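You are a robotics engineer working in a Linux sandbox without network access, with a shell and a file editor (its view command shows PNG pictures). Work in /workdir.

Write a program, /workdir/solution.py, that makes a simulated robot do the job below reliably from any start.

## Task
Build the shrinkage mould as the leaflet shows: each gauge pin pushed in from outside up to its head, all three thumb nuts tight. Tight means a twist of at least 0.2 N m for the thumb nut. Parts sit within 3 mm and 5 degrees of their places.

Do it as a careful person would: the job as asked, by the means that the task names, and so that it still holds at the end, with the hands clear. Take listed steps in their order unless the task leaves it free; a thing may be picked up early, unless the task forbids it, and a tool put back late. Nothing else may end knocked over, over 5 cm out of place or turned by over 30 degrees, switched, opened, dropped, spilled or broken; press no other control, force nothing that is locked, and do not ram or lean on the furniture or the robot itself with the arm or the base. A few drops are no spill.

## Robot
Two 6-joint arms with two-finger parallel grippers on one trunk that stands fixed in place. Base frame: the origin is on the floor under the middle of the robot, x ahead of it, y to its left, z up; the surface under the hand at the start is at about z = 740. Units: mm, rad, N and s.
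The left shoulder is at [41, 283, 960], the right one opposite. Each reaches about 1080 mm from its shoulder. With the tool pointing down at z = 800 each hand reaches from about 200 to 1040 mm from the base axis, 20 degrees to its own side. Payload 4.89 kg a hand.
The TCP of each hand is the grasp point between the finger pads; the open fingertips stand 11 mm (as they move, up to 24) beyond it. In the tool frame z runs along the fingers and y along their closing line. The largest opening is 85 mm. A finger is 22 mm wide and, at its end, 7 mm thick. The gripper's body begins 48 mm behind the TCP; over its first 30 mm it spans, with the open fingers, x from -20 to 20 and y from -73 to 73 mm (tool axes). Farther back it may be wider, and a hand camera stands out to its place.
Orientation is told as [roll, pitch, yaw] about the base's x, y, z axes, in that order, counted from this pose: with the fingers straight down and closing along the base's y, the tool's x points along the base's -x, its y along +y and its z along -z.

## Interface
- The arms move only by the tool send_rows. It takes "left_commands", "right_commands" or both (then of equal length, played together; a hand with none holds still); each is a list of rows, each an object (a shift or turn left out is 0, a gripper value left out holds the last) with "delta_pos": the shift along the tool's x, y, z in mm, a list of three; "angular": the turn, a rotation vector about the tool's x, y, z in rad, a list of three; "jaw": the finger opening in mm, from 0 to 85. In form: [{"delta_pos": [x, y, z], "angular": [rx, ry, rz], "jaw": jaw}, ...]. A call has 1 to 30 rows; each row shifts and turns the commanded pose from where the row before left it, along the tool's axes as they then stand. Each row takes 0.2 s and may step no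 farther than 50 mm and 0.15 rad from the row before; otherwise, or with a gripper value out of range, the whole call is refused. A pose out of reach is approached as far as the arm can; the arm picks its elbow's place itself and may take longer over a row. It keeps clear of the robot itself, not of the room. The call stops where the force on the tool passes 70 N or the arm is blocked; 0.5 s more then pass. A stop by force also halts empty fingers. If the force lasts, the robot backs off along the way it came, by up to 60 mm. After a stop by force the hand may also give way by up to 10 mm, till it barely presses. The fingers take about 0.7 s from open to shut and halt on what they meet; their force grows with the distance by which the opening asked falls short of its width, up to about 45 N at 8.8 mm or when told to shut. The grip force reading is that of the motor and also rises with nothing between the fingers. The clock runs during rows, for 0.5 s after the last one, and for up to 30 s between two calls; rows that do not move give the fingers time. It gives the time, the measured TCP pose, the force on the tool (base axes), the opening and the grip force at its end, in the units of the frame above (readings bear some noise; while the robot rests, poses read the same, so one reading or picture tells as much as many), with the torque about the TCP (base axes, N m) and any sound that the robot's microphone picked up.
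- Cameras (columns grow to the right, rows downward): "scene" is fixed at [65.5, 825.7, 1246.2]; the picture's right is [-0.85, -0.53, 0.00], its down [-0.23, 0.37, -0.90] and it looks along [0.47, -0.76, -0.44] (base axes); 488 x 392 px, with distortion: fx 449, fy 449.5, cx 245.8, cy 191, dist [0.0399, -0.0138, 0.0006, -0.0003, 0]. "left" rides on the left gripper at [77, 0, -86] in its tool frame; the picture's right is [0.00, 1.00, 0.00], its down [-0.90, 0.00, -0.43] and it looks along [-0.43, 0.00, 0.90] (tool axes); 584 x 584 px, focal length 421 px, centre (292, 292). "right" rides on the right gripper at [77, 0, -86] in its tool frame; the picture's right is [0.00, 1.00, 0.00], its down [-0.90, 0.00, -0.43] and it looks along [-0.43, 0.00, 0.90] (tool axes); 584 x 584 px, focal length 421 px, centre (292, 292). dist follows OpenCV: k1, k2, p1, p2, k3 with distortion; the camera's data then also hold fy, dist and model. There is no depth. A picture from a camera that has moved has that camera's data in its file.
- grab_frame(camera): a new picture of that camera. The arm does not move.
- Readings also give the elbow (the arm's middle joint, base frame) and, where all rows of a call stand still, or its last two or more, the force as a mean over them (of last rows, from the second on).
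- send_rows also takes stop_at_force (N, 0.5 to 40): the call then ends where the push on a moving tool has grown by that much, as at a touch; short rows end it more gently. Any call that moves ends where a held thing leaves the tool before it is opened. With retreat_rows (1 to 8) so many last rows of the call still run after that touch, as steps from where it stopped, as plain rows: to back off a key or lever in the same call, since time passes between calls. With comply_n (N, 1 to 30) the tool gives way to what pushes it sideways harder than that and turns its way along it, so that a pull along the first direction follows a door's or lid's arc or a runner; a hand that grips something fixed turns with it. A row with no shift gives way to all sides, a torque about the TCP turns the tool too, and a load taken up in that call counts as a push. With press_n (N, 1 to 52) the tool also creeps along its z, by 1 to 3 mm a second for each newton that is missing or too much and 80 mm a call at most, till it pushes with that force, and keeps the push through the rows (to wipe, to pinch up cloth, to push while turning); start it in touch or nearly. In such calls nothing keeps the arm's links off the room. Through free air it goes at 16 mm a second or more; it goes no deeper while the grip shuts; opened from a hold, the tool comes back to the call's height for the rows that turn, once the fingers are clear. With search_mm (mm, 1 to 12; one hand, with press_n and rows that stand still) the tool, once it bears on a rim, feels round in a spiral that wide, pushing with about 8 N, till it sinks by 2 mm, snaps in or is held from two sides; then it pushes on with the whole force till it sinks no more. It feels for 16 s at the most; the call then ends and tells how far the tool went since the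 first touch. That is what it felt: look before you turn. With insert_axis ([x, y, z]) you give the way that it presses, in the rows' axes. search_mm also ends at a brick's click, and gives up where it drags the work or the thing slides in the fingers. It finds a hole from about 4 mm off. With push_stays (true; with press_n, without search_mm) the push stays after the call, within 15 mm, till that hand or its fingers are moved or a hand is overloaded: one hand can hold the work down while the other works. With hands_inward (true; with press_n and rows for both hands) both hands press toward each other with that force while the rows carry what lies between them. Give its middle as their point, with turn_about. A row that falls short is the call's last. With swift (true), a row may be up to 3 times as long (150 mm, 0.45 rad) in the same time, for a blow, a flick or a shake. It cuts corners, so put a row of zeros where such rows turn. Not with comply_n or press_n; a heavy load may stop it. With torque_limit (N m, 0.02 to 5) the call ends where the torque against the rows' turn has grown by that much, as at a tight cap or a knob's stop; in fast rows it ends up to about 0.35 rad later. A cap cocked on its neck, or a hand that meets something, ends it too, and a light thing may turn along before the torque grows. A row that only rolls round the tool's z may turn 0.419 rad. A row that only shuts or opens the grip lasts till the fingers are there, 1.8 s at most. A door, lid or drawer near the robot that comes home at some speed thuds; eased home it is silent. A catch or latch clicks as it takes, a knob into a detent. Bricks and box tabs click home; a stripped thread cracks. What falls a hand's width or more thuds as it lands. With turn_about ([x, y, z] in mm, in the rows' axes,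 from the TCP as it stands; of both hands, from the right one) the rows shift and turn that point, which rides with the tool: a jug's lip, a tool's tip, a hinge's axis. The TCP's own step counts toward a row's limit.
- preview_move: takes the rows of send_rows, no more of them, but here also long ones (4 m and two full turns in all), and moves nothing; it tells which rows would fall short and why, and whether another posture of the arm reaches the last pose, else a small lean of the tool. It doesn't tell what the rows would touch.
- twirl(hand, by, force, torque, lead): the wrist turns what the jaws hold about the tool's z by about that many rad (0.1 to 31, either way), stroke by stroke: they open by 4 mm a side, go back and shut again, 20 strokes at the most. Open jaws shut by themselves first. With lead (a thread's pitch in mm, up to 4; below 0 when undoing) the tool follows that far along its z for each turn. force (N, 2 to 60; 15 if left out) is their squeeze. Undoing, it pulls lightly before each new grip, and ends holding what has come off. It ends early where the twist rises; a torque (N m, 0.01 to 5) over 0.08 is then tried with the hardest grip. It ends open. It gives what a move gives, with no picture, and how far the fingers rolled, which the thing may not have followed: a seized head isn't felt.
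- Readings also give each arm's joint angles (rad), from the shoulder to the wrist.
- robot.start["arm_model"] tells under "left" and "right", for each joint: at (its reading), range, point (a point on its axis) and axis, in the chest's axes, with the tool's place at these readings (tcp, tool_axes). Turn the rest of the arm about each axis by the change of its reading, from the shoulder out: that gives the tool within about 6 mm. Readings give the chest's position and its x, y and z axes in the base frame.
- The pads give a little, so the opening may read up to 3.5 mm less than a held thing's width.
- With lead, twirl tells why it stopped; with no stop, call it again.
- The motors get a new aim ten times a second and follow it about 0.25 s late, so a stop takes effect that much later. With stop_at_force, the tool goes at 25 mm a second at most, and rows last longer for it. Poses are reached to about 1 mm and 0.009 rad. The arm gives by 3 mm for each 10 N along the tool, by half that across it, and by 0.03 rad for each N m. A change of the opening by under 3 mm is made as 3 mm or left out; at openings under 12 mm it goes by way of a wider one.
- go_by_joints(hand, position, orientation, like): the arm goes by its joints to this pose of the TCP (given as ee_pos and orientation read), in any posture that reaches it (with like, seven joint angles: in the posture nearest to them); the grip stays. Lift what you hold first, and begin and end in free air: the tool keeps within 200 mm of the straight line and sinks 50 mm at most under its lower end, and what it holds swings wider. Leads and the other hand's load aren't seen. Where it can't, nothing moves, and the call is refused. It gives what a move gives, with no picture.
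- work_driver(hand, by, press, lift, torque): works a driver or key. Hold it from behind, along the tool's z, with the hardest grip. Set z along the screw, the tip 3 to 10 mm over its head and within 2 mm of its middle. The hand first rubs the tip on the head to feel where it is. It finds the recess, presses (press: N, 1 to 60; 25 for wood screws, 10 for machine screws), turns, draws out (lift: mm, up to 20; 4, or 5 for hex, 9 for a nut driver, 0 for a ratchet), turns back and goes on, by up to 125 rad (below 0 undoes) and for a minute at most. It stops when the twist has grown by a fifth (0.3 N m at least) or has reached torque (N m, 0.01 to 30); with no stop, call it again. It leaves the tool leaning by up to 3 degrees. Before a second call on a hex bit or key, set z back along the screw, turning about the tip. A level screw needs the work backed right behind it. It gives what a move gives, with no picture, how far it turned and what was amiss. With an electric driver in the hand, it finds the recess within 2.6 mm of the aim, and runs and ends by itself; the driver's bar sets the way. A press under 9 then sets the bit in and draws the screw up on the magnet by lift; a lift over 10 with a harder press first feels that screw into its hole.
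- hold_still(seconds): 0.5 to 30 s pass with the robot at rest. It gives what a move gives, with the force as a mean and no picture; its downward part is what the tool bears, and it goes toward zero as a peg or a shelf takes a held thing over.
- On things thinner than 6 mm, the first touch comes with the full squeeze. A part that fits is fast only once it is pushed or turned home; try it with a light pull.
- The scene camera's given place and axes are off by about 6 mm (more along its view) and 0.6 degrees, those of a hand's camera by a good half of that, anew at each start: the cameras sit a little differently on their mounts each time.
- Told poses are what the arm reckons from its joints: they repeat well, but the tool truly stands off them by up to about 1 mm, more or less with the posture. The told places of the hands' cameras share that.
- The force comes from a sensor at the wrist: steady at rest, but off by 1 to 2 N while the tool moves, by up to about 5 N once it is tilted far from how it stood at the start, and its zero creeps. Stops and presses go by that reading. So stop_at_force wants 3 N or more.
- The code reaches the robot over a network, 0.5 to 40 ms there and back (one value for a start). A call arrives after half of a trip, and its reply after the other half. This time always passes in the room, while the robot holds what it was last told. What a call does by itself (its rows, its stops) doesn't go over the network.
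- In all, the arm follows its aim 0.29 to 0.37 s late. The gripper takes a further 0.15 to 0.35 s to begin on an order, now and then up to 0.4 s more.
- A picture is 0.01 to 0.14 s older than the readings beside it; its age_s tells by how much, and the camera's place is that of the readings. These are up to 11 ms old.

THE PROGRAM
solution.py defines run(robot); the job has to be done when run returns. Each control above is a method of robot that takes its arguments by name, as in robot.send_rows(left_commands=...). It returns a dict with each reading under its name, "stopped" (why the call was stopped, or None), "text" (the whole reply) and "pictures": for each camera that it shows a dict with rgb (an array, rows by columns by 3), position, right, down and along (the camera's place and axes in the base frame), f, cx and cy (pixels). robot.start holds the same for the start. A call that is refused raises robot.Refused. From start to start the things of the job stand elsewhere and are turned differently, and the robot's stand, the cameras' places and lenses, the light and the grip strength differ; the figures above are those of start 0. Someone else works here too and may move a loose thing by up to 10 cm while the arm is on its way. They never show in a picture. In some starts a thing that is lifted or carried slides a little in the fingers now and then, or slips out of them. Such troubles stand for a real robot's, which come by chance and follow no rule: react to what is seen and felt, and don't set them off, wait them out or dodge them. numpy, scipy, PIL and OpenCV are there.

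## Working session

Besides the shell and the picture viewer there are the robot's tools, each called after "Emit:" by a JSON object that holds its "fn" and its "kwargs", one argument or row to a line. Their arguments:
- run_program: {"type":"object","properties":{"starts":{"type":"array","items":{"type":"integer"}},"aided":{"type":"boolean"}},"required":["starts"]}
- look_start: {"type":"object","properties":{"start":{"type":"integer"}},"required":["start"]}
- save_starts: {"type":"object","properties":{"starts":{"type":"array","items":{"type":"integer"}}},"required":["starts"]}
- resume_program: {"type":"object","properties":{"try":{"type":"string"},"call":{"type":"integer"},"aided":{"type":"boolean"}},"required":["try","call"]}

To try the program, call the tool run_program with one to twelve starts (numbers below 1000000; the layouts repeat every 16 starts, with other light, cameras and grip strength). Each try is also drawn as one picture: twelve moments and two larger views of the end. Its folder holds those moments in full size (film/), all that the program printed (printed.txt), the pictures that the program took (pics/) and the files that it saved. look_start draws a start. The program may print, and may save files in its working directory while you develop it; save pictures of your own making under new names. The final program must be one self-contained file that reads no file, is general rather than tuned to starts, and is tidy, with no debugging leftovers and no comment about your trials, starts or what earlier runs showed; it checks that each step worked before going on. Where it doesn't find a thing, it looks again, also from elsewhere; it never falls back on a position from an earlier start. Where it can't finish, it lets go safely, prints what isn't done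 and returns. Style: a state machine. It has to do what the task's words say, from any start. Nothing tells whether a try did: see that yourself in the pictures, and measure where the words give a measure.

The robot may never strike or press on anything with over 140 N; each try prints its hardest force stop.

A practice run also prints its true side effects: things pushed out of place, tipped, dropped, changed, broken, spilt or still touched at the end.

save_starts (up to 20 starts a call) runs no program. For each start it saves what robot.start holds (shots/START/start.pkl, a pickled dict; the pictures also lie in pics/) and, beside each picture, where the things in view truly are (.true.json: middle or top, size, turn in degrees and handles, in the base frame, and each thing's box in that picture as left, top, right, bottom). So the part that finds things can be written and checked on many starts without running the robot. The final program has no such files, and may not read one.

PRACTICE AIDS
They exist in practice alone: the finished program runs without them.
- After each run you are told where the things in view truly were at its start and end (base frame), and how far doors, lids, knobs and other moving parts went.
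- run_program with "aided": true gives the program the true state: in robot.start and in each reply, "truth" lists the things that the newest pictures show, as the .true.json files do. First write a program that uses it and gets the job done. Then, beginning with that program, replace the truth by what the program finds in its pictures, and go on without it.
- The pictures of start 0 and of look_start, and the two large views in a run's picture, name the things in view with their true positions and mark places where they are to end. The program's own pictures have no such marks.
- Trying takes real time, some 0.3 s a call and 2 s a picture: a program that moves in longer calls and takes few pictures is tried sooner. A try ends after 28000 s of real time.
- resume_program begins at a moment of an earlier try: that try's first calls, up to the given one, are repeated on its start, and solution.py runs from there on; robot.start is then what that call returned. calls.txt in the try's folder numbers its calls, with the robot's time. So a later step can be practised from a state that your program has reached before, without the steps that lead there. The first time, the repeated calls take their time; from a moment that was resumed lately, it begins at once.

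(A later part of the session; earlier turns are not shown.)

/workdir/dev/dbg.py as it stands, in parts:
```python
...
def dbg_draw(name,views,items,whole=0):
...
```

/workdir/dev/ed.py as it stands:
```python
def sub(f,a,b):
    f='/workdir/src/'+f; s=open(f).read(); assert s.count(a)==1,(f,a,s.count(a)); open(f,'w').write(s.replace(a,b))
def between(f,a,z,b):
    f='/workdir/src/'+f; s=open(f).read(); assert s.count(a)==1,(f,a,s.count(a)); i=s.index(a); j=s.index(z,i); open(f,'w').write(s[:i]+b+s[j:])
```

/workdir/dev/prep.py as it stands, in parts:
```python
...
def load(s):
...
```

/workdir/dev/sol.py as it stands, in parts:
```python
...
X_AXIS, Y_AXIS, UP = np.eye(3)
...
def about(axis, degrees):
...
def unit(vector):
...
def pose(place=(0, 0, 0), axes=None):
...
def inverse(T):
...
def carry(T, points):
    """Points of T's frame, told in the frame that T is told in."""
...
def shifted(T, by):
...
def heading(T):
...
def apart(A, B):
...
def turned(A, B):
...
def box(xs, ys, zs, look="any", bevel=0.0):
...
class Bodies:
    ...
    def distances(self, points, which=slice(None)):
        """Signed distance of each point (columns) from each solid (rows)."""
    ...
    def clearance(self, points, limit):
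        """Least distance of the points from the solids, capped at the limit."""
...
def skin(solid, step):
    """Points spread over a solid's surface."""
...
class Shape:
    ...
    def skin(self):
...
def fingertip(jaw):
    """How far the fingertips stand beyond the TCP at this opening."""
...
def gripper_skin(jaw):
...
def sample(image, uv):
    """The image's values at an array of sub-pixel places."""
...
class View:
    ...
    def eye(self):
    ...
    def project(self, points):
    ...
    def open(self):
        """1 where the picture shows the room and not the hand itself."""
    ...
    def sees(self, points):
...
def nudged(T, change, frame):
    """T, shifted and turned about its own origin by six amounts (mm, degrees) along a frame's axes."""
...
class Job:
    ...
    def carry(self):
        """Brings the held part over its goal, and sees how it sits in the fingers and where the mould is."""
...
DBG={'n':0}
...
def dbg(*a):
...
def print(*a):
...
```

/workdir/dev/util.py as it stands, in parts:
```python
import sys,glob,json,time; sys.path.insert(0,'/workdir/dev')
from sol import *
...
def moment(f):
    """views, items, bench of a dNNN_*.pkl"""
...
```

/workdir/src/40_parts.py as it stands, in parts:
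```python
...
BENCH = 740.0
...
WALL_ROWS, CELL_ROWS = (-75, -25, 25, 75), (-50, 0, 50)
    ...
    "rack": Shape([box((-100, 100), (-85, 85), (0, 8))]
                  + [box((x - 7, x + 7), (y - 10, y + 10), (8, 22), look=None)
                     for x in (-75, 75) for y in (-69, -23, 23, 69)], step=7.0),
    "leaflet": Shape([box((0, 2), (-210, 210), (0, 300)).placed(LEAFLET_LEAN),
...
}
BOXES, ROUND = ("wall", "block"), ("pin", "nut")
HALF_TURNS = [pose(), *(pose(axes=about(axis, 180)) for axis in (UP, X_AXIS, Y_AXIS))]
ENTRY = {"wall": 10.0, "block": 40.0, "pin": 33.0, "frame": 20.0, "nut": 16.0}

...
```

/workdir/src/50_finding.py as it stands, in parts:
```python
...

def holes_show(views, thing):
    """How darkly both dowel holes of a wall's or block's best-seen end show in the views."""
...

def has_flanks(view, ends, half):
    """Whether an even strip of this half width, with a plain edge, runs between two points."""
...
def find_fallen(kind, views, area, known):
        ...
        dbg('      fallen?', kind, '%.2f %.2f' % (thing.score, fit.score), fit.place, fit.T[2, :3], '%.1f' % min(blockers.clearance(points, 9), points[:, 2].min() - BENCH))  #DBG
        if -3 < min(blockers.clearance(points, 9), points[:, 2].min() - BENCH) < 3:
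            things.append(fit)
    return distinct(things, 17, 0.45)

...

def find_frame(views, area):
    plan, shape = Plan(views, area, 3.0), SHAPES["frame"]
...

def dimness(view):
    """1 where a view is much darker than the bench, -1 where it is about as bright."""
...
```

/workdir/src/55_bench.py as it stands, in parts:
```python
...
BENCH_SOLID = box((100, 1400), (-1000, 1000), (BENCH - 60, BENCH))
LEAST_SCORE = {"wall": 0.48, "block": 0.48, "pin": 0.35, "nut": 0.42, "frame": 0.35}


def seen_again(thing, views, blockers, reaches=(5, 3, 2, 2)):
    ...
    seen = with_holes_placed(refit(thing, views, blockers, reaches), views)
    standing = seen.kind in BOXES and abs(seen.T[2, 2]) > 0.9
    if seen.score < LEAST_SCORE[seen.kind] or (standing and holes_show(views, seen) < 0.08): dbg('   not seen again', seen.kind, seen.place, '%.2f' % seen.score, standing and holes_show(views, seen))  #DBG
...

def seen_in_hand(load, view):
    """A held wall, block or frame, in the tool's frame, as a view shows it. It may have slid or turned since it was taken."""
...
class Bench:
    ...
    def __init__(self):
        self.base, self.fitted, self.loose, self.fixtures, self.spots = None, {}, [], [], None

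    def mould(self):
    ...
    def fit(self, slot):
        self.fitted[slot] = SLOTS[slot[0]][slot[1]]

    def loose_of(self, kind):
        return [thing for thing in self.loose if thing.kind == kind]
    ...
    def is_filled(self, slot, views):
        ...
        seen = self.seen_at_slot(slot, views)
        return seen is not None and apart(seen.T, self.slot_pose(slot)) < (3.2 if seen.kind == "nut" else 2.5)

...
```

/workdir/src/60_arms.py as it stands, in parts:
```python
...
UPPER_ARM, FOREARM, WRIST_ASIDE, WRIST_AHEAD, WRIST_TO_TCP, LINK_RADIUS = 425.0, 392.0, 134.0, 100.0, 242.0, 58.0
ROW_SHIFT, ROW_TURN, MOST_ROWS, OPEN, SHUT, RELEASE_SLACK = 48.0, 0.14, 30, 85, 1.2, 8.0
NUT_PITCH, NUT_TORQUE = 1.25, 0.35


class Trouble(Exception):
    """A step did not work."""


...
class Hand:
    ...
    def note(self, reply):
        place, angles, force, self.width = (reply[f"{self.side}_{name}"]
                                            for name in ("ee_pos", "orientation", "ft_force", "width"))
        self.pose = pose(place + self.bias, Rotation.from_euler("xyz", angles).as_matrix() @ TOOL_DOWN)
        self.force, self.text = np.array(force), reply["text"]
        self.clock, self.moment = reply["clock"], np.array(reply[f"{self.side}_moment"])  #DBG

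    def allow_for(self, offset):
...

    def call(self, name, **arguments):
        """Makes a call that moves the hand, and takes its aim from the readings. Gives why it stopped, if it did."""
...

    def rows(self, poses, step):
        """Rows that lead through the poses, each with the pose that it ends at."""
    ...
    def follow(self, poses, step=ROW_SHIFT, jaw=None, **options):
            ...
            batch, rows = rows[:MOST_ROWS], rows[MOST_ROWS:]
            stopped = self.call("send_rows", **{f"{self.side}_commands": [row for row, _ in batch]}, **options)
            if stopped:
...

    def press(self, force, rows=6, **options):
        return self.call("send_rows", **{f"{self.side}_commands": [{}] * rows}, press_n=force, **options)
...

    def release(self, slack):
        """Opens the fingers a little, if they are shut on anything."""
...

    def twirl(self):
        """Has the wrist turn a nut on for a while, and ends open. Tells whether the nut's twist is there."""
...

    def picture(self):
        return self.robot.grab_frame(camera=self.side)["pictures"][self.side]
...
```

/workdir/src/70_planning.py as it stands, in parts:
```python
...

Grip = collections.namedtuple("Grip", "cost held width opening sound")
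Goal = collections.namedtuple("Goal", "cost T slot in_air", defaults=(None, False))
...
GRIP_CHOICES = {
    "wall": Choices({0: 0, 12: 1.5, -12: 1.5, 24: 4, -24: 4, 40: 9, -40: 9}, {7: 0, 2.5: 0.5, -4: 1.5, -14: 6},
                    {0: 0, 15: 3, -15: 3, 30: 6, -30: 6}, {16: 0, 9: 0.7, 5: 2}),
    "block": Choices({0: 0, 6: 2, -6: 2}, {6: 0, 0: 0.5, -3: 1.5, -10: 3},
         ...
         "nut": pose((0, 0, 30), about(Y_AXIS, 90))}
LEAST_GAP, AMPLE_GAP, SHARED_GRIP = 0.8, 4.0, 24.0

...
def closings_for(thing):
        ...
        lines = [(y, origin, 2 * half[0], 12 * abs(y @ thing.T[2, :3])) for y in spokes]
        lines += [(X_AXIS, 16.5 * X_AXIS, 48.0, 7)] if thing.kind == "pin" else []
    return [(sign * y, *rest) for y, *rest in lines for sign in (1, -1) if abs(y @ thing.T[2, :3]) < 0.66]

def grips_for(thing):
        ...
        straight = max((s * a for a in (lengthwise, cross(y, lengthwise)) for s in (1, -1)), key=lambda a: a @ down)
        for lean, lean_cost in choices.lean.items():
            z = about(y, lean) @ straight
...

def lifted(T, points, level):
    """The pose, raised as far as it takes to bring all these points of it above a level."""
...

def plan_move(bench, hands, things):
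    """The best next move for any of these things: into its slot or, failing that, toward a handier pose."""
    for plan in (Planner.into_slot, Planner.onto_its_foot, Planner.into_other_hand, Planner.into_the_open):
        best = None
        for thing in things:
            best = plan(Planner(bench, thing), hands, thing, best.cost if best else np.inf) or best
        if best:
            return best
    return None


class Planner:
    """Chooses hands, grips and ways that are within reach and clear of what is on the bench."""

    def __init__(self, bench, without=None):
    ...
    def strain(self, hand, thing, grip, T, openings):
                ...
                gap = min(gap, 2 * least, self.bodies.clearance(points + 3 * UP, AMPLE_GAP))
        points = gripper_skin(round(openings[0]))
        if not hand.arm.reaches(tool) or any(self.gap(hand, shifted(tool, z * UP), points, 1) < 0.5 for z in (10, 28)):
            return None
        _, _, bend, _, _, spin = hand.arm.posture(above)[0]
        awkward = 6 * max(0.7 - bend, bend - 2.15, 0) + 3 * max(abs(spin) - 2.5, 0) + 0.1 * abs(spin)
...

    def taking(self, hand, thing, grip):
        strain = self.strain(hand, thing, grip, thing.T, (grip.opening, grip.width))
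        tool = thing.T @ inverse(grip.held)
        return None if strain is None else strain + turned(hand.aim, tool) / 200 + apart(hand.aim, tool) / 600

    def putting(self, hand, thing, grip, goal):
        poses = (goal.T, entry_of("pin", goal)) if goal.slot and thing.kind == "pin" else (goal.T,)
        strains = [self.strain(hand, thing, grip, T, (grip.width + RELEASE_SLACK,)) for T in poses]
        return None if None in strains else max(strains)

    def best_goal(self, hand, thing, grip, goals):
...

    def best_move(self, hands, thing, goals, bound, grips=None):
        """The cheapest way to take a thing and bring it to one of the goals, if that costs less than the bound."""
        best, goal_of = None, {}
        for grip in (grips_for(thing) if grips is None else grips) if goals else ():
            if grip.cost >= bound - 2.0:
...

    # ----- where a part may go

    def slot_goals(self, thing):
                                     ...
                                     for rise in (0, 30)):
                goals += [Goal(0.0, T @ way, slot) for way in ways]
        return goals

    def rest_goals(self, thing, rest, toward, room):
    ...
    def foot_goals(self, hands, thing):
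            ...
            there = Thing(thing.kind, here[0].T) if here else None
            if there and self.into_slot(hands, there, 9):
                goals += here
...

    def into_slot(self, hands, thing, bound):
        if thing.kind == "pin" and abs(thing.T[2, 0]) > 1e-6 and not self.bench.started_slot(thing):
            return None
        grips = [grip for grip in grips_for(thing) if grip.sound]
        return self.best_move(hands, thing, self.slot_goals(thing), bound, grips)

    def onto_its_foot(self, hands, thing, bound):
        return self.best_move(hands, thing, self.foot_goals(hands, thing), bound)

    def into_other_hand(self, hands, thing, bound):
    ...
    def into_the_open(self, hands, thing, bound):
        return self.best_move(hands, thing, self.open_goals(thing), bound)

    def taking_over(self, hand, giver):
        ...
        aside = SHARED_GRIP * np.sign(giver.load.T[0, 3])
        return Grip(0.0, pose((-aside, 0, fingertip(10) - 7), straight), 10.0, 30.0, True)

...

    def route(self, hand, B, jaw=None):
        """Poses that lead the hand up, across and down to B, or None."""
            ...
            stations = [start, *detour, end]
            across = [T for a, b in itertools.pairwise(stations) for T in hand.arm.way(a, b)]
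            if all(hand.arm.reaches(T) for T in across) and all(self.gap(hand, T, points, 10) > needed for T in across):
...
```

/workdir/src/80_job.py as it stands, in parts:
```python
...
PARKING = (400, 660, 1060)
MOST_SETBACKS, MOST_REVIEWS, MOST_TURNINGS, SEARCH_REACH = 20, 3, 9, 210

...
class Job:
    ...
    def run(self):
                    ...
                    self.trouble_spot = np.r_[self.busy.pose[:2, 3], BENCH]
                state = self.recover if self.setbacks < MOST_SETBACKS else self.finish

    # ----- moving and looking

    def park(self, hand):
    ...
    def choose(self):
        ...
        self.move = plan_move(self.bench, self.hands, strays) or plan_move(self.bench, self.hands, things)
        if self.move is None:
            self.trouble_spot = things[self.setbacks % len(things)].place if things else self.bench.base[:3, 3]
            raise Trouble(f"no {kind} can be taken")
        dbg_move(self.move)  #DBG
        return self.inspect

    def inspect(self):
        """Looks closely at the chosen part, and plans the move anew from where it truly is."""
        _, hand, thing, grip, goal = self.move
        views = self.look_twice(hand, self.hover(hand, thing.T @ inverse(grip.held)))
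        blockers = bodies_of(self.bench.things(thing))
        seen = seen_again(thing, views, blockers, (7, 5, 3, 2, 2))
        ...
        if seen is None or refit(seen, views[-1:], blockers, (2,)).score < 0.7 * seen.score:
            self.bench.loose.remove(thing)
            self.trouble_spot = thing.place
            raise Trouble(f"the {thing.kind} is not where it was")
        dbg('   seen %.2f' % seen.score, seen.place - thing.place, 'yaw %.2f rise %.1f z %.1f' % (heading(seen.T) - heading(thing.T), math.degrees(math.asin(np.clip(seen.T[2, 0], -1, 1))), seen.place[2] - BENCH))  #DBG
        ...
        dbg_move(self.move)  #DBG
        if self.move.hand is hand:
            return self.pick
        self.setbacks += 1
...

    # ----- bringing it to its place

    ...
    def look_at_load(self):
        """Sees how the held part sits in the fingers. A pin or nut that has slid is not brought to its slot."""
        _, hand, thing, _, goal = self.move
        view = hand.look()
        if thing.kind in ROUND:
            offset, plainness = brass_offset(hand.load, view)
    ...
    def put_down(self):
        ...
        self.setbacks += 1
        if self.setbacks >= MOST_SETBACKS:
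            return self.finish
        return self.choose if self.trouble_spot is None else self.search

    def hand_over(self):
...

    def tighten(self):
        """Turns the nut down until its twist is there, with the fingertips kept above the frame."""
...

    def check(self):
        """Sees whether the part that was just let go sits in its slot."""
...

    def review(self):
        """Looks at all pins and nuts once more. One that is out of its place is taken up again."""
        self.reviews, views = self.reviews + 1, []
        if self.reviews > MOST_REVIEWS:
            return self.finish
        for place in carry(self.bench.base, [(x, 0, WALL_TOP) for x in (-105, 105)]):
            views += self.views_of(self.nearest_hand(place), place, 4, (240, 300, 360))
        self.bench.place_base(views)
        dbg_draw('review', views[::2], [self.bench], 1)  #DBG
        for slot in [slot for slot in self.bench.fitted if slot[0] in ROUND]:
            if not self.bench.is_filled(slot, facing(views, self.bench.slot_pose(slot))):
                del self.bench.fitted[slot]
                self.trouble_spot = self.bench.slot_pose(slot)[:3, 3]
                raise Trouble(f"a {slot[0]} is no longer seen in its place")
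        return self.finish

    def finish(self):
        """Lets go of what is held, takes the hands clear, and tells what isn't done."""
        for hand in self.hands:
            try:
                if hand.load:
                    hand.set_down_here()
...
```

View /tmp/a.png

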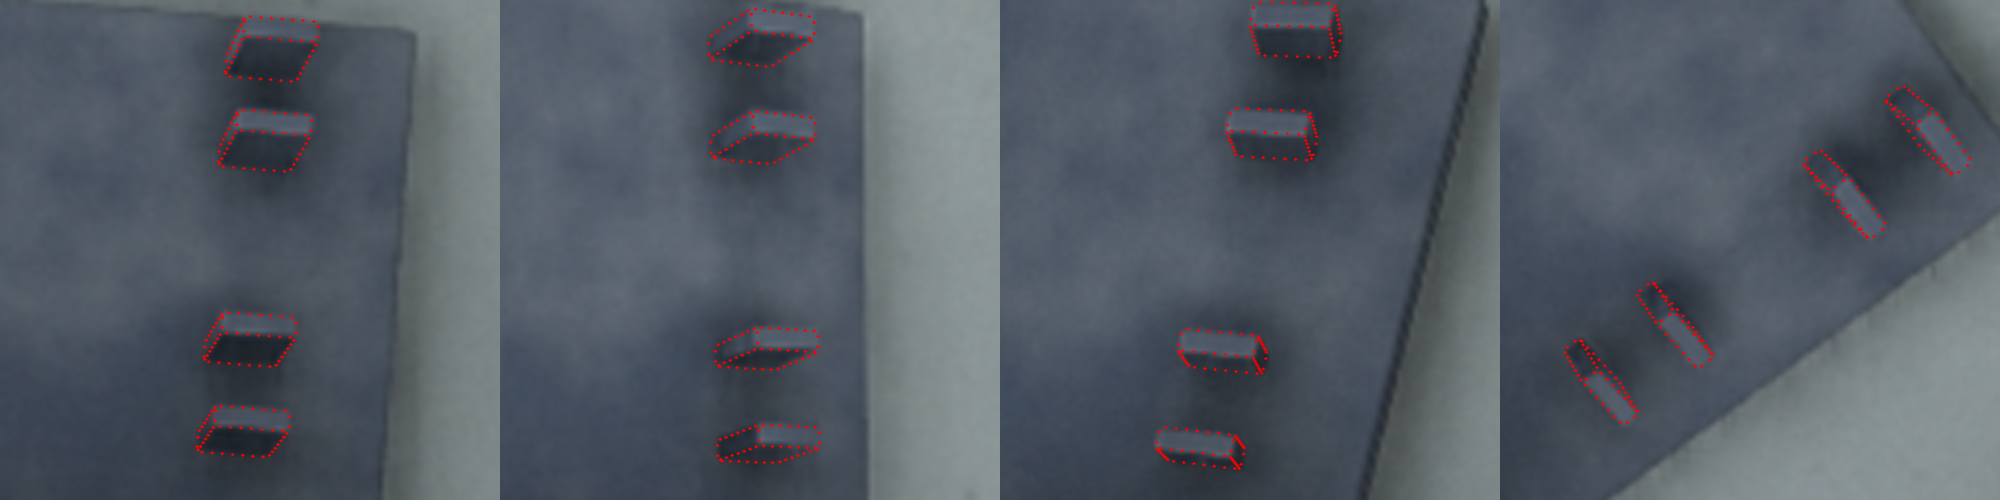

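```bash
cd /workdir && cat > /tmp/e1.py <<'E'
import sys; sys.path.insert(0,'/workdir/dev')
from ed import *
# ---- parts
sub('40_parts.py','''                  + [box((x - 7, x + 7), (y - 10, y + 10), (8, 22), look=None)
                     for x in (-75, 75) for y in (-69, -23, 23, 69)], step=7.0),''',
'''                  + [box((x - 6, x + 6), (y + 5.8 * s, y + 8.8 * s), (8, 20), look=None)
                     for x in (-75, 75) for y in (-69, -23, 23, 69) for s in (-1, 1)], step=7.0),''')

# ---- arms
sub('60_arms.py','NUT_PITCH, NUT_TORQUE = 1.25, 0.35\n','')
sub('60_arms.py','''        place, angles, force, self.width = (reply[f"{self.side}_{name}"]
                                            for name in ("ee_pos", "orientation", "ft_force", "width"))
''','''        place, angles, force, moment, self.width = (reply[f"{self.side}_{name}"] for name in READINGS)
''')
sub('60_arms.py','''        self.force, self.text = np.array(force), reply["text"]
        self.clock, self.moment = reply["clock"], np.array(reply[f"{self.side}_moment"])  #DBG
''','''        self.force, self.moment, self.clock = np.array(force), np.array(moment), reply["clock"]
''')
sub('60_arms.py','RELEASE_SLACK = 48.0, 0.14, 30, 85, 1.2, 8.0\n','RELEASE_SLACK = 48.0, 0.14, 30, 85, 1.2, 8.0\nREADINGS = ("ee_pos", "orientation", "ft_force", "moment", "width")\n')
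between('60_arms.py','    def call(self, name, **arguments):','    def rows(self','''    def send(self, rows, **options):
        """Sends rows, and takes the hand's aim from the readings. Gives why it stopped, if it did."""
        rows = dbg_rows(self, rows, options)  #DBG
        reply = self.robot.send_rows(**{f"{self.side}_commands": rows}, **options)
        self.note(reply)
        self.aim = self.pose
        if reply["stopped"] or "press_n" in options: dbg('   call', options, reply["stopped"], self.force, self.width)  #DBG
        if self.load and ("left the tool" in (reply["stopped"] or "") or self.width < SHUT):
            raise Trouble(f"the {self.load.kind} slipped out of the fingers")
        return reply["stopped"]

''')
sub('60_arms.py','''self.call("send_rows", **{f"{self.side}_commands": [row for row, _ in batch]}, **options)''','''self.send([row for row, _ in batch], **options)''')
between('60_arms.py','    def press(self','    def release(self','''    def press(self, force, **options):
        self.send([{}] * 6, press_n=force, **options)

    def set_jaw(self, opening):
        aim = self.aim
        self.send([{"jaw": float(opening)}, {}])
        self.keep_aim(aim)

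    def take(self, thing, grip):
        """Shuts the fingers on a thing, and checks that they stand as wide as it is."""
        tool = self.aim
        self.set_jaw(0)
        dbg('   width', self.width, self.force, self.pose[:3, 3] - tool[:3, 3])  #DBG
        least, most = (0, grip.opening) if grip.style == ROUGH else (grip.width - 4, grip.width + 2.5)
        if not max(least, SHUT) < self.width < most:
            self.set_jaw(grip.opening)
            raise Trouble(f"the fingers did not shut on the {thing.kind}")
        self.load, self.gripping = Thing(thing.kind, inverse(tool) @ thing.T), True

''')
between('60_arms.py','    def twirl(self):','    def picture(self','''    def turn_nut(self, poses, opening, limit):
        """One stroke through the poses, which ends open. Gives the twist that the nut took, in N m."""
        self.set_jaw(opening)
        self.gripping = True
        if abs(self.width - NUT_WIDTH) > 3:
            raise Trouble("the fingers did not shut on the nut's head")
        stopped = self.follow(poses[1:], torque_limit=limit) or ""
        loaded = self.moment[2]
        f0 = self.force  #DBG
        self.release(RELEASE_SLACK)
        dbg('   stroke %d %.2f' % (len(poses), limit), bool(stopped), f0, '%.2f %.2f' % (loaded, self.moment[2]))  #DBG
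        return max(loaded - self.moment[2], limit if "torque" in stopped else 0)

''')
sub('40_parts.py','ENTRY = {','NUT_WIDTH, NUT_PITCH, NUT_BEARS, NUT_TIGHT = 26.2, 1.25, 0.1, 0.27\nENTRY = {')

# ---- finding
between('50_finding.py','def holes_show(views, thing):','def has_flanks','''def holes_show(views, thing, unseen=0.0):
    """How darkly both dowel holes of a wall's or block's best-seen end show in the views."""
    angles = np.arange(8) * np.pi / 4
    ring = np.vstack([np.zeros(3), 4.0 * np.stack([np.cos(angles), np.sin(angles), 0 * angles], 1)])
    depths = np.full((2, 2), np.nan)
    for index, (middle, normal, _) in enumerate(thing.shape.holes[:4]):
        points = carry(thing.T, middle + ring)
        light = [sample(v.light, v.project(points)) for v in views
                 if v.sees(points).all() and unit(v.eye - points[0]) @ thing.T[:3, :3] @ normal > 0.25]
        if light:
            depths.flat[index] = np.median([values[1:].min() - values[0] for values in light])
    return max((depth for depth in depths.min(0) if not np.isnan(depth)), default=unseen)


''')
sub('50_finding.py','''        if -3 < min(blockers.clearance(points, 9), points[:, 2].min() - BENCH) < 3:
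            things.append(fit)
    return distinct(things, 17, 0.45)''','''        if -4 < min(blockers.clearance(points, 9), points[:, 2].min() - BENCH) < 4:
            things.append(fit)
    return distinct(things, 17, 0.52)''')
between('50_finding.py','def find_frame(views, area):','def dimness','''def greenest_pose(views, T):
    """The pose near T in which the frame lies best within the green of the views."""
    dice, points = np.random.default_rng(len(views)), SHAPES["frame"].skin[::13]
    gaps = [cv2.distanceTransform(np.uint8((v.green < 0.18) * v.open), cv2.DIST_L2, 3).clip(0, 12) for v in views]
    for spread in np.geomspace(7, 0.5, 24):
        changes = dice.normal(size=(80, 6)) * spread * (1, 1, 1, 0.7, 0.7, 0.5)
        poses = [T] + [nudged(T, change, np.eye(3)) for change in changes]
        placed = np.array([carry(P, points) for P in poses])
        T = poses[sum(sample(gap, view.project(placed)).mean(1) for view, gap in zip(views, gaps)).argmin()]
    return T


def find_frame(views, area):
    """The green frame: flat on the bench, or else come to rest on other things."""
    plan, things = Plan(views, area, 3.0), []
    ribs = [(x, y) for x in range(-70, 71, 35) for y in WALL_ROWS] + [(x, y) for x in (-83, 83) for y in CELL_ROWS]
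    cells = [(x, y) for x in (-50, 0, 50) for y in CELL_ROWS]
    ears = [(x + e, y) for x, y in STUDS for e in (-9, 9)]
    for level in BENCH + np.array([0, 12, 28, 44, 60]):
        top, lugs = (plan.mean(lambda v: np.clip((v.green - 0.12) / 0.15, 0, 1), level + z)[0] for z in (26, 6))
        probes = [(top, ribs), (-top, cells), (lugs, ears), (-lugs, [(x, -y) for x, y in ears])]
        score, x, y, yaw = plan.sweep(lambda _: probes, range(0, 360, 3), 1, 100)[0]
        T = level_pose(x, y, level, yaw)
        near = facing(views, T)
        if score > 0.15 and near:
            starts = [T] if level == BENCH else [greenest_pose(near, T @ way) for way in HALF_TURNS[:2]]
            things += [refit(Thing("frame", start), near, None, (6, 4, 3, 2), level > BENCH) for start in starts]
        if level == BENCH and things and things[0].score > 0.6:
            break
    return distinct(things, 999, 0.35)


''')
# ---- bench
between('55_bench.py','    standing = seen.kind in BOXES','def seen_in_hand','''    holeless = seen.kind in BOXES and abs(seen.T[2, 2]) > 0.9 and holes_show(views, seen, unseen=1.0) < 0.08
    if seen.score < LEAST_SCORE[seen.kind] or holeless: dbg('   not seen again', seen.kind, seen.place, '%.2f' % seen.score, holeless)  #DBG
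    return None if seen.score < LEAST_SCORE[seen.kind] or holeless else seen


''')
E
python3 /tmp/e1.py; python3 -c "import mujoco; print(mujoco.__version__)"; grep -h "found frame" runs/009*/log.txt runs/010*/log.txt | cut -c1-100 | head -14; grep -h "filled? ('pin" runs/010_start2[014]/log.txt | cut -c1-70 | awk 'NR%1==0' | head -60
```

```text
3.10.0
   found frame 0.87 [728.69 226.69 740.33] [0. 0. 1.] yaw -101 []
   found frame 0.82 [630.81 207.93 738.89] [0. 0. 1.] yaw 82 []
   found frame 0.86 [633.49 346.08 739.55] [0. 0. 1.] yaw -88 []
   found frame 0.81 [616.88 248.79 738.95] [0. 0. 1.] yaw -78 []
   found frame 0.87 [681.54 251.69 740.33] [0. 0. 1.] yaw -86 []
   found frame 0.89 [658.68 294.6  740.21] [0. 0. 1.] yaw -82 []
   found frame 0.80 [587.56 251.68 740.35] [0. 0. 1.] yaw -91 []
   found frame 0.87 [830.44 324.55 740.25] [0. 0. 1.] yaw -83 []
   found frame 0.85 [584.81 248.77 739.93] [0. 0. 1.] yaw -91 []
   found frame 0.84 [757.03 523.05 739.78] [0. 0. 1.] yaw 60 []
   found frame 0.84 [640.16 160.18 739.01] [0. 0. 1.] yaw -92 []
   found frame 0.84 [754.48 349.42 739.76] [0. 0. 1.] yaw -90 []
   filled? ('pin', 3) 0.67 [-1.21 -0.49 -0.01] [0.67 0.59 0.36 0.24 0.
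   filled? ('pin', 4) 0.70 [-0.31  0.43  0.01] [0.7  0.42 0.33 0.25 0.
   filled? ('pin', 5) 0.57 [-0.41 -0.56 -0.  ] [0.57 0.48 0.23 0.18 0.
   filled? ('pin', 0) 0.88 [-0.18 -0.06  0.  ] [0.88 0.32 0.27 0.33 0.
   filled? ('pin', 2) 0.75 [-0.37  0.03  0.01] [0.75 0.25 0.22 0.27 0.
   filled? ('pin', 1) 0.89 [-0.94  0.15  0.  ] [0.89 0.36 0.31 0.36 0.
   filled? ('pin', 3) 0.66 [-0.9  -0.61 -0.04] [0.66 0.64 0.15 0.1  0.
   filled? ('pin', 4) 0.61 [-1.73 -0.42 -0.06] [0.6  0.61 0.14 0.12 0.
   filled? ('pin', 5) 0.55 [-1.6  -0.01  0.  ] [0.55 0.54 0.14 0.1  0.
   filled? ('pin', 0) 0.75 [-1.27  0.49 -0.1 ] [0.75 0.74 0.25 0.24 0.
   filled? ('pin', 2) 0.80 [-1.22  0.12  0.07] [0.8  0.79 0.26 0.26 0.
   filled? ('pin', 1) 0.80 [-0.8   0.68  0.06] [0.8  0.47 0.25 0.24 0.
   filled? ('pin', 0) 0.91 [0.55 0.23 0.  ] [0.91 0.28 0.24 0.28 0.17]
   filled? ('pin', 1) 0.84 [-0.65  0.53  0.01] [0.84 0.27 0.24 0.25 0.
   filled? ('pin', 3) 0.88 [-0.62 -0.05  0.01] [0.88 0.3  0.26 0.3  0.
   filled? ('pin', 4) 0.88 [ 0.2  -0.26  0.  ] [0.88 0.26 0.23 0.25 0.
   filled? ('pin', 2) 0.67 [-0.76  0.58  0.01] [0.67 0.58 0.29 0.18 0.
   filled? ('pin', 5) 0.69 [-0.7   0.22  0.  ] [0.69 0.3  0.25 0.18 0.
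   filled? ('pin', 0) 0.74 [-1.68  0.5  -0.01] [0.73 0.74 0.27 0.23 0.
   filled? ('pin', 1) 0.70 [-1.96  0.73 -0.  ] [0.7  0.69 0.24 0.26 0.
   filled? ('pin', 3) 0.73 [-2.54 -0.56 -0.01] [0.39 0.73 0.25 0.23 0.
   filled? ('pin', 3) 0.72 [-2.29  0.13 -0.06] [0.72 0.72 0.36 0.2  0.
   filled? ('pin', 3) 0.72 [-2.29  0.13 -0.06] [0.72 0.72 0.36 0.2  0.
   filled? ('pin', 0) 0.75 [-1.6   0.43 -0.02] [0.75 0.75 0.28 0.21 0.
   filled? ('pin', 1) 0.70 [-2.    0.68  0.03] [0.7  0.68 0.28 0.26 0.
   filled? ('pin', 4) 0.71 [-0.35  0.35  0.01] [0.71 0.41 0.18 0.19 0.
   filled? ('pin', 2) 0.66 [-0.33  0.1   0.02] [0.66 0.66 0.21 0.22 0.
   filled? ('pin', 5) 0.77 [-1.82  0.27 -0.05] [0.77 0.77 0.26 0.25 0.
   filled? ('pin', 3) 0.74 [-2.58 -0.55 -0.02] [0.4  0.74 0.27 0.25 0.
   filled? ('pin', 3) 0.79 [-2.24  0.23 -0.2 ] [0.79 0.78 0.28 0.27 0.
   filled? ('pin', 3) 0.79 [-2.24  0.23 -0.2 ] [0.79 0.78 0.28 0.27 0.
   filled? ('pin', 0) 0.73 [-2.22  0.8  -0.04] [0.71 0.73 0.31 0.23 0.
   filled? ('pin', 1) 0.73 [-2.6  -0.63 -0.03] [0.71 0.73 0.32 0.28 0.
   filled? ('pin', 1) 0.72 [-2.26  0.73  0.01] [0.72 0.69 0.32 0.24 0.
   filled? ('pin', 0) 0.92 [-0.38  0.02  0.01] [0.92 0.35 0.29 0.33 0.
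   filled? ('pin', 3) 0.61 [-0.03 -0.29  0.01] [0.61 0.52 0.28 0.2  0.
   filled? ('pin', 4) 0.89 [-0.32  0.16  0.01] [0.89 0.32 0.25 0.28 0.
   filled? ('pin', 1) 0.85 [-0.46 -0.34  0.  ] [0.85 0.3  0.25 0.29 0.
   filled? ('pin', 5) 0.60 [-1.52  0.42  0.  ] [0.6  0.58 0.2  0.14 0.
   filled? ('pin', 2) 0.83 [-0.15  0.61  0.  ] [0.83 0.27 0.23 0.26 0.
   filled? ('pin', 0) 0.72 [-0.93 -0.11  0.03] [0.72 0.72 0.23 0.24 0.
   filled? ('pin', 3) 0.72 [-0.39 -0.54 -0.14] [0.72 0.61 0.23 0.19 0.
   filled? ('pin', 4) 0.74 [-0.14  0.23 -0.12] [0.74 0.56 0.22 0.21 0.
   filled? ('pin', 1) 0.72 [-1.14 -0.49  0.05] [0.72 0.7  0.24 0.24 0.
   filled? ('pin', 5) 0.79 [-0.05 -0.03 -0.05] [0.79 0.44 0.26 0.22 0.
   filled? ('pin', 2) 0.71 [-1.01  0.25  0.06] [0.71 0.71 0.23 0.24 0.
```

```bash
cd /workdir && cat > /tmp/e2.py <<'E'
import sys; sys.path.insert(0,'/workdir/dev')
from ed import *
P='70_planning.py'
sub(P,'"cost held width opening sound")','"cost held width opening style")')
sub('60_arms.py','''

class Trouble(Exception):''','''
# Styles of grip: good enough to fit a part, good enough to move it, a grab that may turn it, and a mere push.
SOUND, FAIR, ROUGH, PUSH = "sound", "fair", "rough", "push"


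class Trouble(Exception):''')
sub(P,'''    "wall": Choices({0: 0, 12: 1.5, -12: 1.5, 24: 4, -24: 4, 40: 9, -40: 9}, {7: 0, 2.5: 0.5, -4: 1.5, -14: 6},
''','''    "wall": Choices({0: 0, 12: 1.5, -12: 1.5, 24: 4, -24: 4, 40: 9, -40: 9}, {7: 0, 2.5: 0.5, -4: 1.5, -12: 6},
''')
sub(P,'''        lines += [(X_AXIS, 16.5 * X_AXIS, 48.0, 7)] if thing.kind == "pin" else []
    return [(sign * y, *rest) for y, *rest in lines for sign in (1, -1) if abs(y @ thing.T[2, :3]) < 0.66]''',
'''        lines += [(X_AXIS, 16.5 * X_AXIS, 48.0, 7)] if thing.kind == "pin" else []
    return [(sign * y, *rest) for y, *rest in lines for sign in (1, -1) if abs(y @ thing.T[2, :3]) < 0.75]''')
between(P,'        for lean, lean_cost in choices.lean.items():','def lifted(','''        height = np.abs(straight) @ thing.shape.solids[0].half if thing.kind in BOXES else np.inf
        depths = [(depth, cost) for depth, cost in choices.depth.items() if depth + height > 5]
        for lean, lean_cost in choices.lean.items():
            z = about(y, lean) @ straight
            axes = np.column_stack([cross(y, z), y, z])
            for (along, a), (depth, b) in itertools.product(choices.along.items(), depths):
                held = inverse(pose(middle + along * lengthwise + (depth - fingertip(width)) * z, axes))
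                cost = line_cost + lean_cost + a + b
                style = SOUND if cost < 5 and (thing.kind != "nut" or standing_nut) else FAIR
                grips += [Grip(cost + c, held, width, width + slack, style) for slack, c in choices.slack.items()]
    return sorted(grips, key=lambda grip: grip.cost)


def rough_grips_for(thing, yaw):
    """Grabs at a small thing from straight above, whichever way it lies, in steps from this yaw on."""
    points, grips = carry(thing.T, thing.shape.skin) - thing.place, []
    width = 18.0 if thing.kind == "block" else 2 * thing.shape.solids[0].half[0]
    for tool in (tool_pose(thing.place, yaw + step) for step in range(0, 360, 15)):
        span = points @ tool[:3, 1]
        for aside, depth, slack in itertools.product((0, 4, -4, 8, -8), (9, 5, 2), (10, 4)):
            held = inverse(tool @ pose((aside, (span.max() + span.min()) / 2, depth - fingertip(width)))) @ thing.T
            cost = 12 + np.ptp(span) / 15 + (abs(aside) + 9 - depth + (10 - slack) / 3) / 2
            grips.append(Grip(cost, held, width, np.ptp(span) + slack, ROUGH))
    return sorted(grips, key=lambda grip: grip.cost)


def pushes_for(thing, way):
    """The poses from which the shut fingers can push a thing along a level line through its middle."""
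    own, heights = bodies_of([thing]), carry(thing.T, thing.shape.skin)[:, 2]
    for rise, spin in itertools.product((2.5, 6, 12, 22), (0, 180, 90, 270)):
        if rise < np.ptp(heights) - 4:
            place = np.r_[thing.place[:2], heights.min() + rise + fingertip(0)]
            tool = tool_pose(place, math.degrees(math.atan2(way[1], way[0])) + spin)
            while (gap := own.clearance(carry(tool, gripper_skin(0)), PUSH_GAP)) < PUSH_GAP:
                tool = shifted(tool, -way * (PUSH_GAP + 0.5 - gap))
            yield Grip(rise / 5 + spin % 180 / 90, inverse(tool) @ thing.T, 0.0, 0.0, PUSH)


def way_in(tool):
    """The steepest line along which the open fingers can be brought round a thing, pointing up."""
    return unit(UP - tool[2, 1] * tool[:3, 1])


''')
sub(P,'LEAST_GAP, AMPLE_GAP, SHARED_GRIP = 0.8, 4.0, 24.0','LEAST_GAP, AMPLE_GAP, PUSH_GAP, SHARED_GRIP = 0.8, 4.0, 3.0, 24.0')
between(P,'def plan_move(bench, hands, things):','class Planner:','''def plan_move(bench, hands, things):
    """The best next move for any of these things: into its slot or, failing that, toward a handier pose."""
    for plan in (Planner.into_slot, Planner.onto_its_foot, Planner.into_other_hand, Planner.into_the_open,
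                 Planner.pushed_free):
        best = None
        for thing in things:
            if plan is Planner.into_slot or not bench.started_slot(thing):
                best = plan(Planner(bench, thing), hands, thing, best.cost if best else np.inf) or best
        if best:
            return best
    return None


''')
sub(P,'''        points = gripper_skin(round(openings[0]))
        if not hand.arm.reaches(tool) or any(self.gap(hand, shifted(tool, z * UP), points, 1) < 0.5 for z in (10, 28)):
            return None
''','''        points, poses = gripper_skin(round(openings[0])), (shifted(tool, z * way_in(tool)) for z in (10, 28))
        if not hand.arm.reaches(tool) or any(self.gap(hand, T, points, 1) < 0.5 for T in poses):
            return None
''')
between(P,'    def taking(self, hand, thing, grip):','    def putting(','''    def taking(self, hand, thing, grip):
        """The cost of taking a thing so, or None. A grip like one that has failed costs more, and isn't tried thrice."""
        tool = thing.T @ inverse(grip.held)
        failures = sum(apart(tool, T) < 9 and np.abs((tool * T)[:3, 1:3].sum(0)).min() > 0.95 for T in self.bench.failed)
        strain = self.strain(hand, thing, grip, thing.T, (grip.opening, grip.width)) if failures < 2 else None
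        if strain is None:
            return None
        return strain + 3 * failures + turned(hand.aim, tool) / 200 + apart(hand.aim, tool) / 600

''')
sub(P,'''                goals += [Goal(0.0, T @ way, slot) for way in ways]
        return goals
''','''                goals += [Goal(apart(T, thing.T) / 200 * (thing.kind != "wall"), T @ way, slot) for way in ways]
        return sorted(goals, key=lambda goal: goal.cost)
''')
sub(P,"if there and self.into_slot(hands, there, 9):","if there and self.into_slot(hands, there, 11):")
between(P,'    def into_slot(self, hands, thing, bound):','    def onto_its_foot','''    def into_slot(self, hands, thing, bound):
        goals = self.slot_goals(thing)
        if thing.kind == "pin" and self.bench.started_slot(thing):
            return self.best_push(hands, thing, goals[0].T[:3, 0], goals[0], bound) if goals else None
        if thing.kind == "pin" and abs(thing.T[2, 0]) > 1e-6:
            return None
        return self.best_move(hands, thing, goals, bound, [grip for grip in grips_for(thing) if grip.style == SOUND])

''')
sub(P,'''        return self.best_move(hands, thing, self.foot_goals(hands, thing), bound)
''','''        return self.best_move(hands, thing, self.foot_goals(hands, thing), bound, grips_for(thing))
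''')
sub(P,'''    def best_move(self, hands, thing, goals, bound, grips=None):''','''    def best_move(self, hands, thing, goals, bound, grips):''')
sub(P,'''        for grip in (grips_for(thing) if grips is None else grips) if goals else ():''','''        for grip in grips if goals else ():''')
sub(P,'''        return self.best_move(hands, thing, self.open_goals(thing), bound)
''','''        rough = rough_grips_for(thing, heading(self.bench.base)) if thing.kind in SMALL else []
        return self.best_move(hands, thing, self.open_goals(thing), bound, grips_for(thing) + rough)

    def pushed_free(self, hands, thing, bound):
        """A thing that the fingers can't get round is pushed to where it has more room."""
        points, best = carry(thing.T, thing.shape.skin) + 2.5 * UP, None
        tall = self.bodies.high[:, 2] > points[:, 2].min() + 1
        level_axis = thing.T[:3, np.abs(thing.T[2, :3]).argmin() * (thing.kind == "block")]
        for way in (about(UP, yaw) @ unit(level_axis * (1, 1, 0)) for yaw in range(0, 360, 30)):
            shifts = itertools.takewhile(lambda by: self.bodies.clearance(points + by, 1) > -1.5,
                                         np.arange(5, 115, 5)[:, None] * way)
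            for T in [shifted(thing.T, by) for by in shifts][3::3]:
                room = self.bodies.distances(T[None, :3, 3], tall).min(initial=55)
                if np.linalg.norm((self.bench.spots - T[:3, 3])[:, :2], axis=1).min() < 60:
                    goal = Goal((55 - room) / 2 + apart(T, thing.T) / 25, T)
                    best = self.best_push(hands, thing, way, goal, best.cost if best else bound) or best
        return best
''')
sub(P,'''    # ----- where a part may go
''','''    def best_push(self, hands, thing, way, goal, bound):
        """The cheapest way to push a thing straight to a goal, if that costs less than the bound."""
        best = None
        for grip, hand in itertools.product(pushes_for(thing, way), hands) if goal.cost < bound else ():
            taking, start = self.taking(hand, thing, grip), thing.T @ inverse(grip.held)
            if taking is not None and grip.cost + taking + goal.cost < bound:
                poses = [shifted(start, by * way) for by in np.linspace(0, apart(thing.T, goal.T) + PUSH_GAP, 12)]
                if all(hand.arm.reaches(T) and self.gap(hand, T, gripper_skin(0), 1) > 0.5 for T in poses):
                    bound = grip.cost + taking + goal.cost
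                    best = Move(bound, hand, thing, grip, goal)
        return best

    # ----- where a part may go
''')
sub(P,'10.0, 30.0, True)','10.0, 30.0, SOUND)')
between(P,'    def route(self, hand, B, jaw=None):','        return None\n' if False else '            across = [T for a, b in','''    def round_the_cells(self, hand, A, B):
        """Stations between two poses that keep a small part from being carried over the mould, the best first."""
        if hand.load is None or hand.load.kind not in SMALL:
            return []
        to_base, level = inverse(self.bench.base), UP * max(B[2, 3] - A[2, 3], 0)
        a, b = (carry(to_base @ T, hand.load.T[:3, 3]) for T in (A, B))
        corners = [np.array([x, y, a[2]]) for x in (-130, 130) for y in (-135, 135)]

        def cost(via):
            points = np.vstack([np.linspace(p, q, 20) for p, q in itertools.pairwise([a, *via, b])])
            over = (np.abs(points[1:, :2]) < 100).all(1)
            return np.linalg.norm(np.diff(points, axis=0), axis=1) @ (1 + 8 * over) + 60 * len(via)

        ways = sorted((via for count in range(3) for via in itertools.permutations(corners, count)), key=cost)
        return [[shifted(A, self.bench.base[:3, :3] @ (corner - a) + level) for corner in via]
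                for via in itertools.takewhile(len, ways[:3])]

    def route(self, hand, B, jaw=None):
        """Poses that lead the hand up, across and down to B, or None."""
        points = np.vstack([hand.outline(jaw), gripper_skin(20)[::4]])
        A, (start, end) = hand.aim, (lifted(T, points, self.ceiling) for T in (hand.aim, B))
        if not (hand.arm.reaches(B) and hand.arm.reaches(end)):
            return None
        needed = min(self.gap(hand, T, points, 10) for T in (start, end)) - 1
        drawn_in = [[shifted(T, (-min(pull, max(T[0, 3] - 450, 0)), 0, rise)) for T in (start, end)]
                    for pull, rise in ((0, 35), (70, 20), (-70, 30), (150, 20), (260, 40), (150, 200))]
        for detour in self.round_the_cells(hand, start, end) + [[]] + drawn_in:
            stations = [start, *detour, end]
''')
sub('40_parts.py','BOXES, ROUND = ("wall", "block"), ("pin", "nut")','BOXES, ROUND, SMALL = ("wall", "block"), ("pin", "nut"), ("block", "pin", "nut")')
sub('55_bench.py','''        self.base, self.fitted, self.loose, self.fixtures, self.spots = None, {}, [], [], None
''','''        self.base, self.fitted, self.loose, self.fixtures = None, {}, [], []
        self.spots, self.failed = None, []  # places to put things down; poses of the tool that did not work
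''')
sub('55_bench.py','''        self.fitted[slot] = SLOTS[slot[0]][slot[1]]
''','''        self.fitted[slot], self.failed = SLOTS[slot[0]][slot[1]], []
''')

J='80_job.py'
sub(J,'MOST_SETBACKS, MOST_REVIEWS, MOST_TURNINGS, SEARCH_REACH = 20, 3, 9, 210','MOST_SETBACKS, MOST_REVIEWS, MOST_TURNS, MOST_SECONDS, SEARCH_REACH = 20, 4, 15, 9000, 210\nMOST_SECONDS = 3600  #DBG')
sub(J,'''                state = self.recover if self.setbacks < MOST_SETBACKS else self.finish
''','''                state = self.recover
            if state and (self.setbacks >= MOST_SETBACKS or self.busy.clock > MOST_SECONDS):
                state = self.finish
''')
sub(J,'''        if self.move is None:
            self.trouble_spot = things[self.setbacks % len(things)].place if things else self.bench.base[:3, 3]
            raise''','''        if self.move is None:
            self.trouble_spot = self.bench.base[:3, 3]
            if things:
                self.trouble_spot = self.bench.forget(things[self.setbacks % len(things)])
            raise''')
sub('55_bench.py','''    def loose_of(self, kind):''','''    def forget(self, thing):
        """Takes a loose part off the list. Gives the place where it was."""
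        self.loose.remove(thing)
        return thing.place

    def loose_of(self, kind):''')
sub(J,'''            self.bench.loose.remove(thing)
            self.trouble_spot = thing.place
''','''            self.trouble_spot = self.bench.forget(thing)
''')
between(J,'        if self.move.hand is hand:\n','    # ----- bringing it to its place','''        if self.move.hand is not hand:
            self.setbacks += 1
            return self.inspect
        return self.push if self.move.grip.style == PUSH else self.pick

    def reach_down(self):
        """Brings the fingers round or beside the chosen part, feeling their way over the last stretch."""
        _, hand, thing, grip, _ = self.move
        tool = thing.T @ inverse(grip.held)
        before = shifted(tool, 45 * way_in(tool))
        self.bench.failed.append(tool)
        self.travel(hand, self.hover(hand, before), grip.opening)
        hand.move([before])
        if not hand.feel(shifted(tool, 5 * way_in(tool)), 6, 5):
            hand.feel(tool, 5, 2.5)
        if apart(hand.aim, tool) > 2:
            hand.move([before], 15)
            raise Trouble(f"the fingers met something on their way to the {thing.kind}")

    def pick(self):
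        _, hand, thing, grip, goal = self.move
        self.reach_down()
        hand.take(thing, grip)
        self.bench.forget(thing)
        if thing.kind in ROUND and grip.style != ROUGH:
            view = hand.look()
            offset, plainness = brass_offset(hand.load, view)
            dbg('   taken %.1f %.2f' % (offset, plainness)); dbg_draw('taken', [view], [Thing(thing.kind, view.tool @ hand.load.T)])  #DBG
            if abs(offset) > 3.5 or plainness < (0.15 if grip.style == SOUND else 0.03):
                hand.release(RELEASE_SLACK)
                raise Trouble(f"the {thing.kind} is not between the fingers as it should be")
            hand.load.T = shifted(hand.load.T, offset * X_AXIS)
        self.bench.failed.pop()
        if goal.slot and self.bench.started_slot(thing):
            return self.tighten
        DBG['lift'] = 1  #DBG
        hand.move([shifted(hand.aim, 3 * UP), shifted(hand.aim, 10 * UP), self.hover(hand, hand.aim)], 15)
        return self.carry

    def push(self):
        """Pushes a pin home, or a part that can't be taken aside, with the shut fingers."""
        _, hand, thing, grip, goal = self.move
        self.reach_down()
        start, way = hand.aim, goal.T[:3, 0] if goal.slot else unit(goal.T[:3, 3] - thing.place)
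        hand.feel(shifted(start, way * (apart(thing.T, goal.T) + PUSH_GAP + 3)), 12, 2 if goal.slot else 5)
        dbg('   pushed %.1f of %.1f' % (apart(start, hand.aim), apart(thing.T, goal.T)), hand.force)  #DBG
        self.bench.forget(thing)
        self.trouble_spot = thing.place + (hand.aim - start)[:3, 3]
        hand.move([shifted(hand.aim, -PUSH_GAP * way)])
        self.let_go(hand)
        self.setbacks += 1
        return self.check if goal.slot else self.search

''')
sub(J,'''        _, hand, thing, _, goal = self.move
        self.lower(8, 4)
''','''        _, hand, thing, grip, goal = self.move
        self.lower(8 if grip.style == SOUND else 36, 4)
''')
sub(J,'''        if self.setbacks >= MOST_SETBACKS:
            return self.finish
        return self.choose if self.trouble_spot is None else self.search
''','''        if grip.style == ROUGH:
            self.trouble_spot = goal.T[:3, 3]
        return self.choose if self.trouble_spot is None else self.search
''')
between(J,'    def tighten(self):','    def check(self):','''    def thread(self, T, step):
        """The poses in which the hand can follow the nut's thread from T on, in steps of so many degrees."""
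        hand, stud, planner = self.move.hand, self.move.goal.T[:3, 3], Planner(self.bench)
        points, angles = gripper_skin(round(NUT_WIDTH + RELEASE_SLACK + 4)), step * np.arange(1, 2 * MOST_ROWS)
        poses = (pose(stud + UP * NUT_PITCH * a / 360, about(UP, a)) @ pose(-stud) @ T for a in angles)
        return [T, *itertools.takewhile(lambda P: hand.arm.reaches(P) and planner.gap(hand, P, points, 1) > 0, poses)]

    def tighten(self):
        """Runs the nut down stroke by stroke until it bears, then draws it tight slowly with the hardest grip."""
        hand, turns, twist = self.move.hand, 0.0, 0.0
        hand.load = None
        while turns < MOST_TURNS:
            if twist < NUT_BEARS:
                stroke = self.thread(hand.aim, -8)
                twist = hand.turn_nut(stroke, NUT_WIDTH - 5, NUT_BEARS)
                turns += max(8 * len(stroke), 60) / 360
            else:
                twist = hand.turn_nut(self.thread(hand.aim, -2)[:MOST_ROWS], 0, NUT_TIGHT + 0.05)
                turns += 1
                if twist > NUT_TIGHT:
                    dbg('   tight %.2f after %.1f turns, clock %.0f' % (twist, turns, hand.clock))  #DBG
                    self.let_go(hand)
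                    return self.check
            rise = BENCH + FRAME_TOP + 3.0 - carry(hand.aim, gripper_skin(round(NUT_WIDTH)))[:, 2].min()
            hand.move(self.thread(shifted(hand.aim, rise * UP), 8))
        raise Trouble("the nut does not get tight")

''')
between(J,'    def review(self):','    def finish(self):','''    def review(self):
        """Looks at all pins and nuts once more. One that is out of its place is taken up again."""
        self.reviews, views = self.reviews + 1, []
        for place in carry(self.bench.base, [(x, 0, WALL_TOP) for x in (-105, 105)]):
            views += self.views_of(self.nearest_hand(place), place, 4, (240, 300, 360))
        self.bench.place_base(views)
        dbg_draw('review', views[::2], [self.bench], 1)  #DBG
        for slot in [slot for slot in self.bench.fitted if slot[0] in ROUND]:
            T = self.bench.slot_pose(slot)
            seen = self.bench.seen_at_slot(slot, facing(views, T))
            if seen is None:
                del self.bench.fitted[slot]
                self.trouble_spot = T[:3, 3]
            elif -carry(inverse(T), seen.place)[0] > (1.2 if slot[0] == "pin" and self.reviews == 1 else PLAY[slot[0]]):
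                del self.bench.fitted[slot]
                self.bench.loose.append(Thing(seen.kind, self.bench.likeliest_pose(seen)))
        if self.bench.next_kind() is None or self.reviews >= MOST_REVIEWS:
            return self.finish
        return self.choose if self.trouble_spot is None else self.search

''')
sub('55_bench.py','< (3.2 if seen.kind == "nut" else 2.5)','< PLAY[seen.kind]')
sub('55_bench.py','"frame": 0.35}\n','"frame": 0.35}\nPLAY = {"wall": 2.5, "block": 2.5, "pin": 2.3, "nut": 3.2, "frame": 2.5}\n')
E
python3 /tmp/e2.py && cat >> dev/dbg.py <<'E'
def dbg_rows(hand,rows,options):
    """stress test: opens the fingers at a random row of a carry"""
    p=DBG.get('drop')
    if not p or hand.load is None or options: return rows
    dice=DBG.setdefault('dice',np.random.default_rng(int(hand.pose[0,3]*1000)))
    if DBG.pop('lift',0):
        k=hand.load.kind; n=DBG.setdefault('dropped',collections.Counter())
        DBG['at']=None
        if dice.random()<p[k] and n[k]<2: DBG['at']=(dice.random(),dice.random()<0.2)
        lift=True
    else: lift=False
    if DBG.get('at') and len(rows)>4 and (DBG['at'][1] or not lift):
        i=int(DBG['at'][0]*(len(rows)-2)); rows=[dict(r) for r in rows[:min(i+4,len(rows))]]+[{}]*2
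        rows=rows[:30]; rows[i]['jaw']=min(hand.width+14,85.); DBG['at']=None; DBG['dropped'][hand.load.kind]+=1
        dbg('   FORCED DROP',hand.load.kind,i,lift)
        hand.note(hand.robot.send_rows(**{hand.side+'_commands':rows})); hand.aim=hand.pose
        return [{'jaw':0.0},{}]
    return rows
E
dev/build.sh && grep -n "sound" src/*.py
```

```text
src/60_arms.py:10:SOUND, FAIR, ROUGH, PUSH = "sound", "fair", "rough", "push"
```

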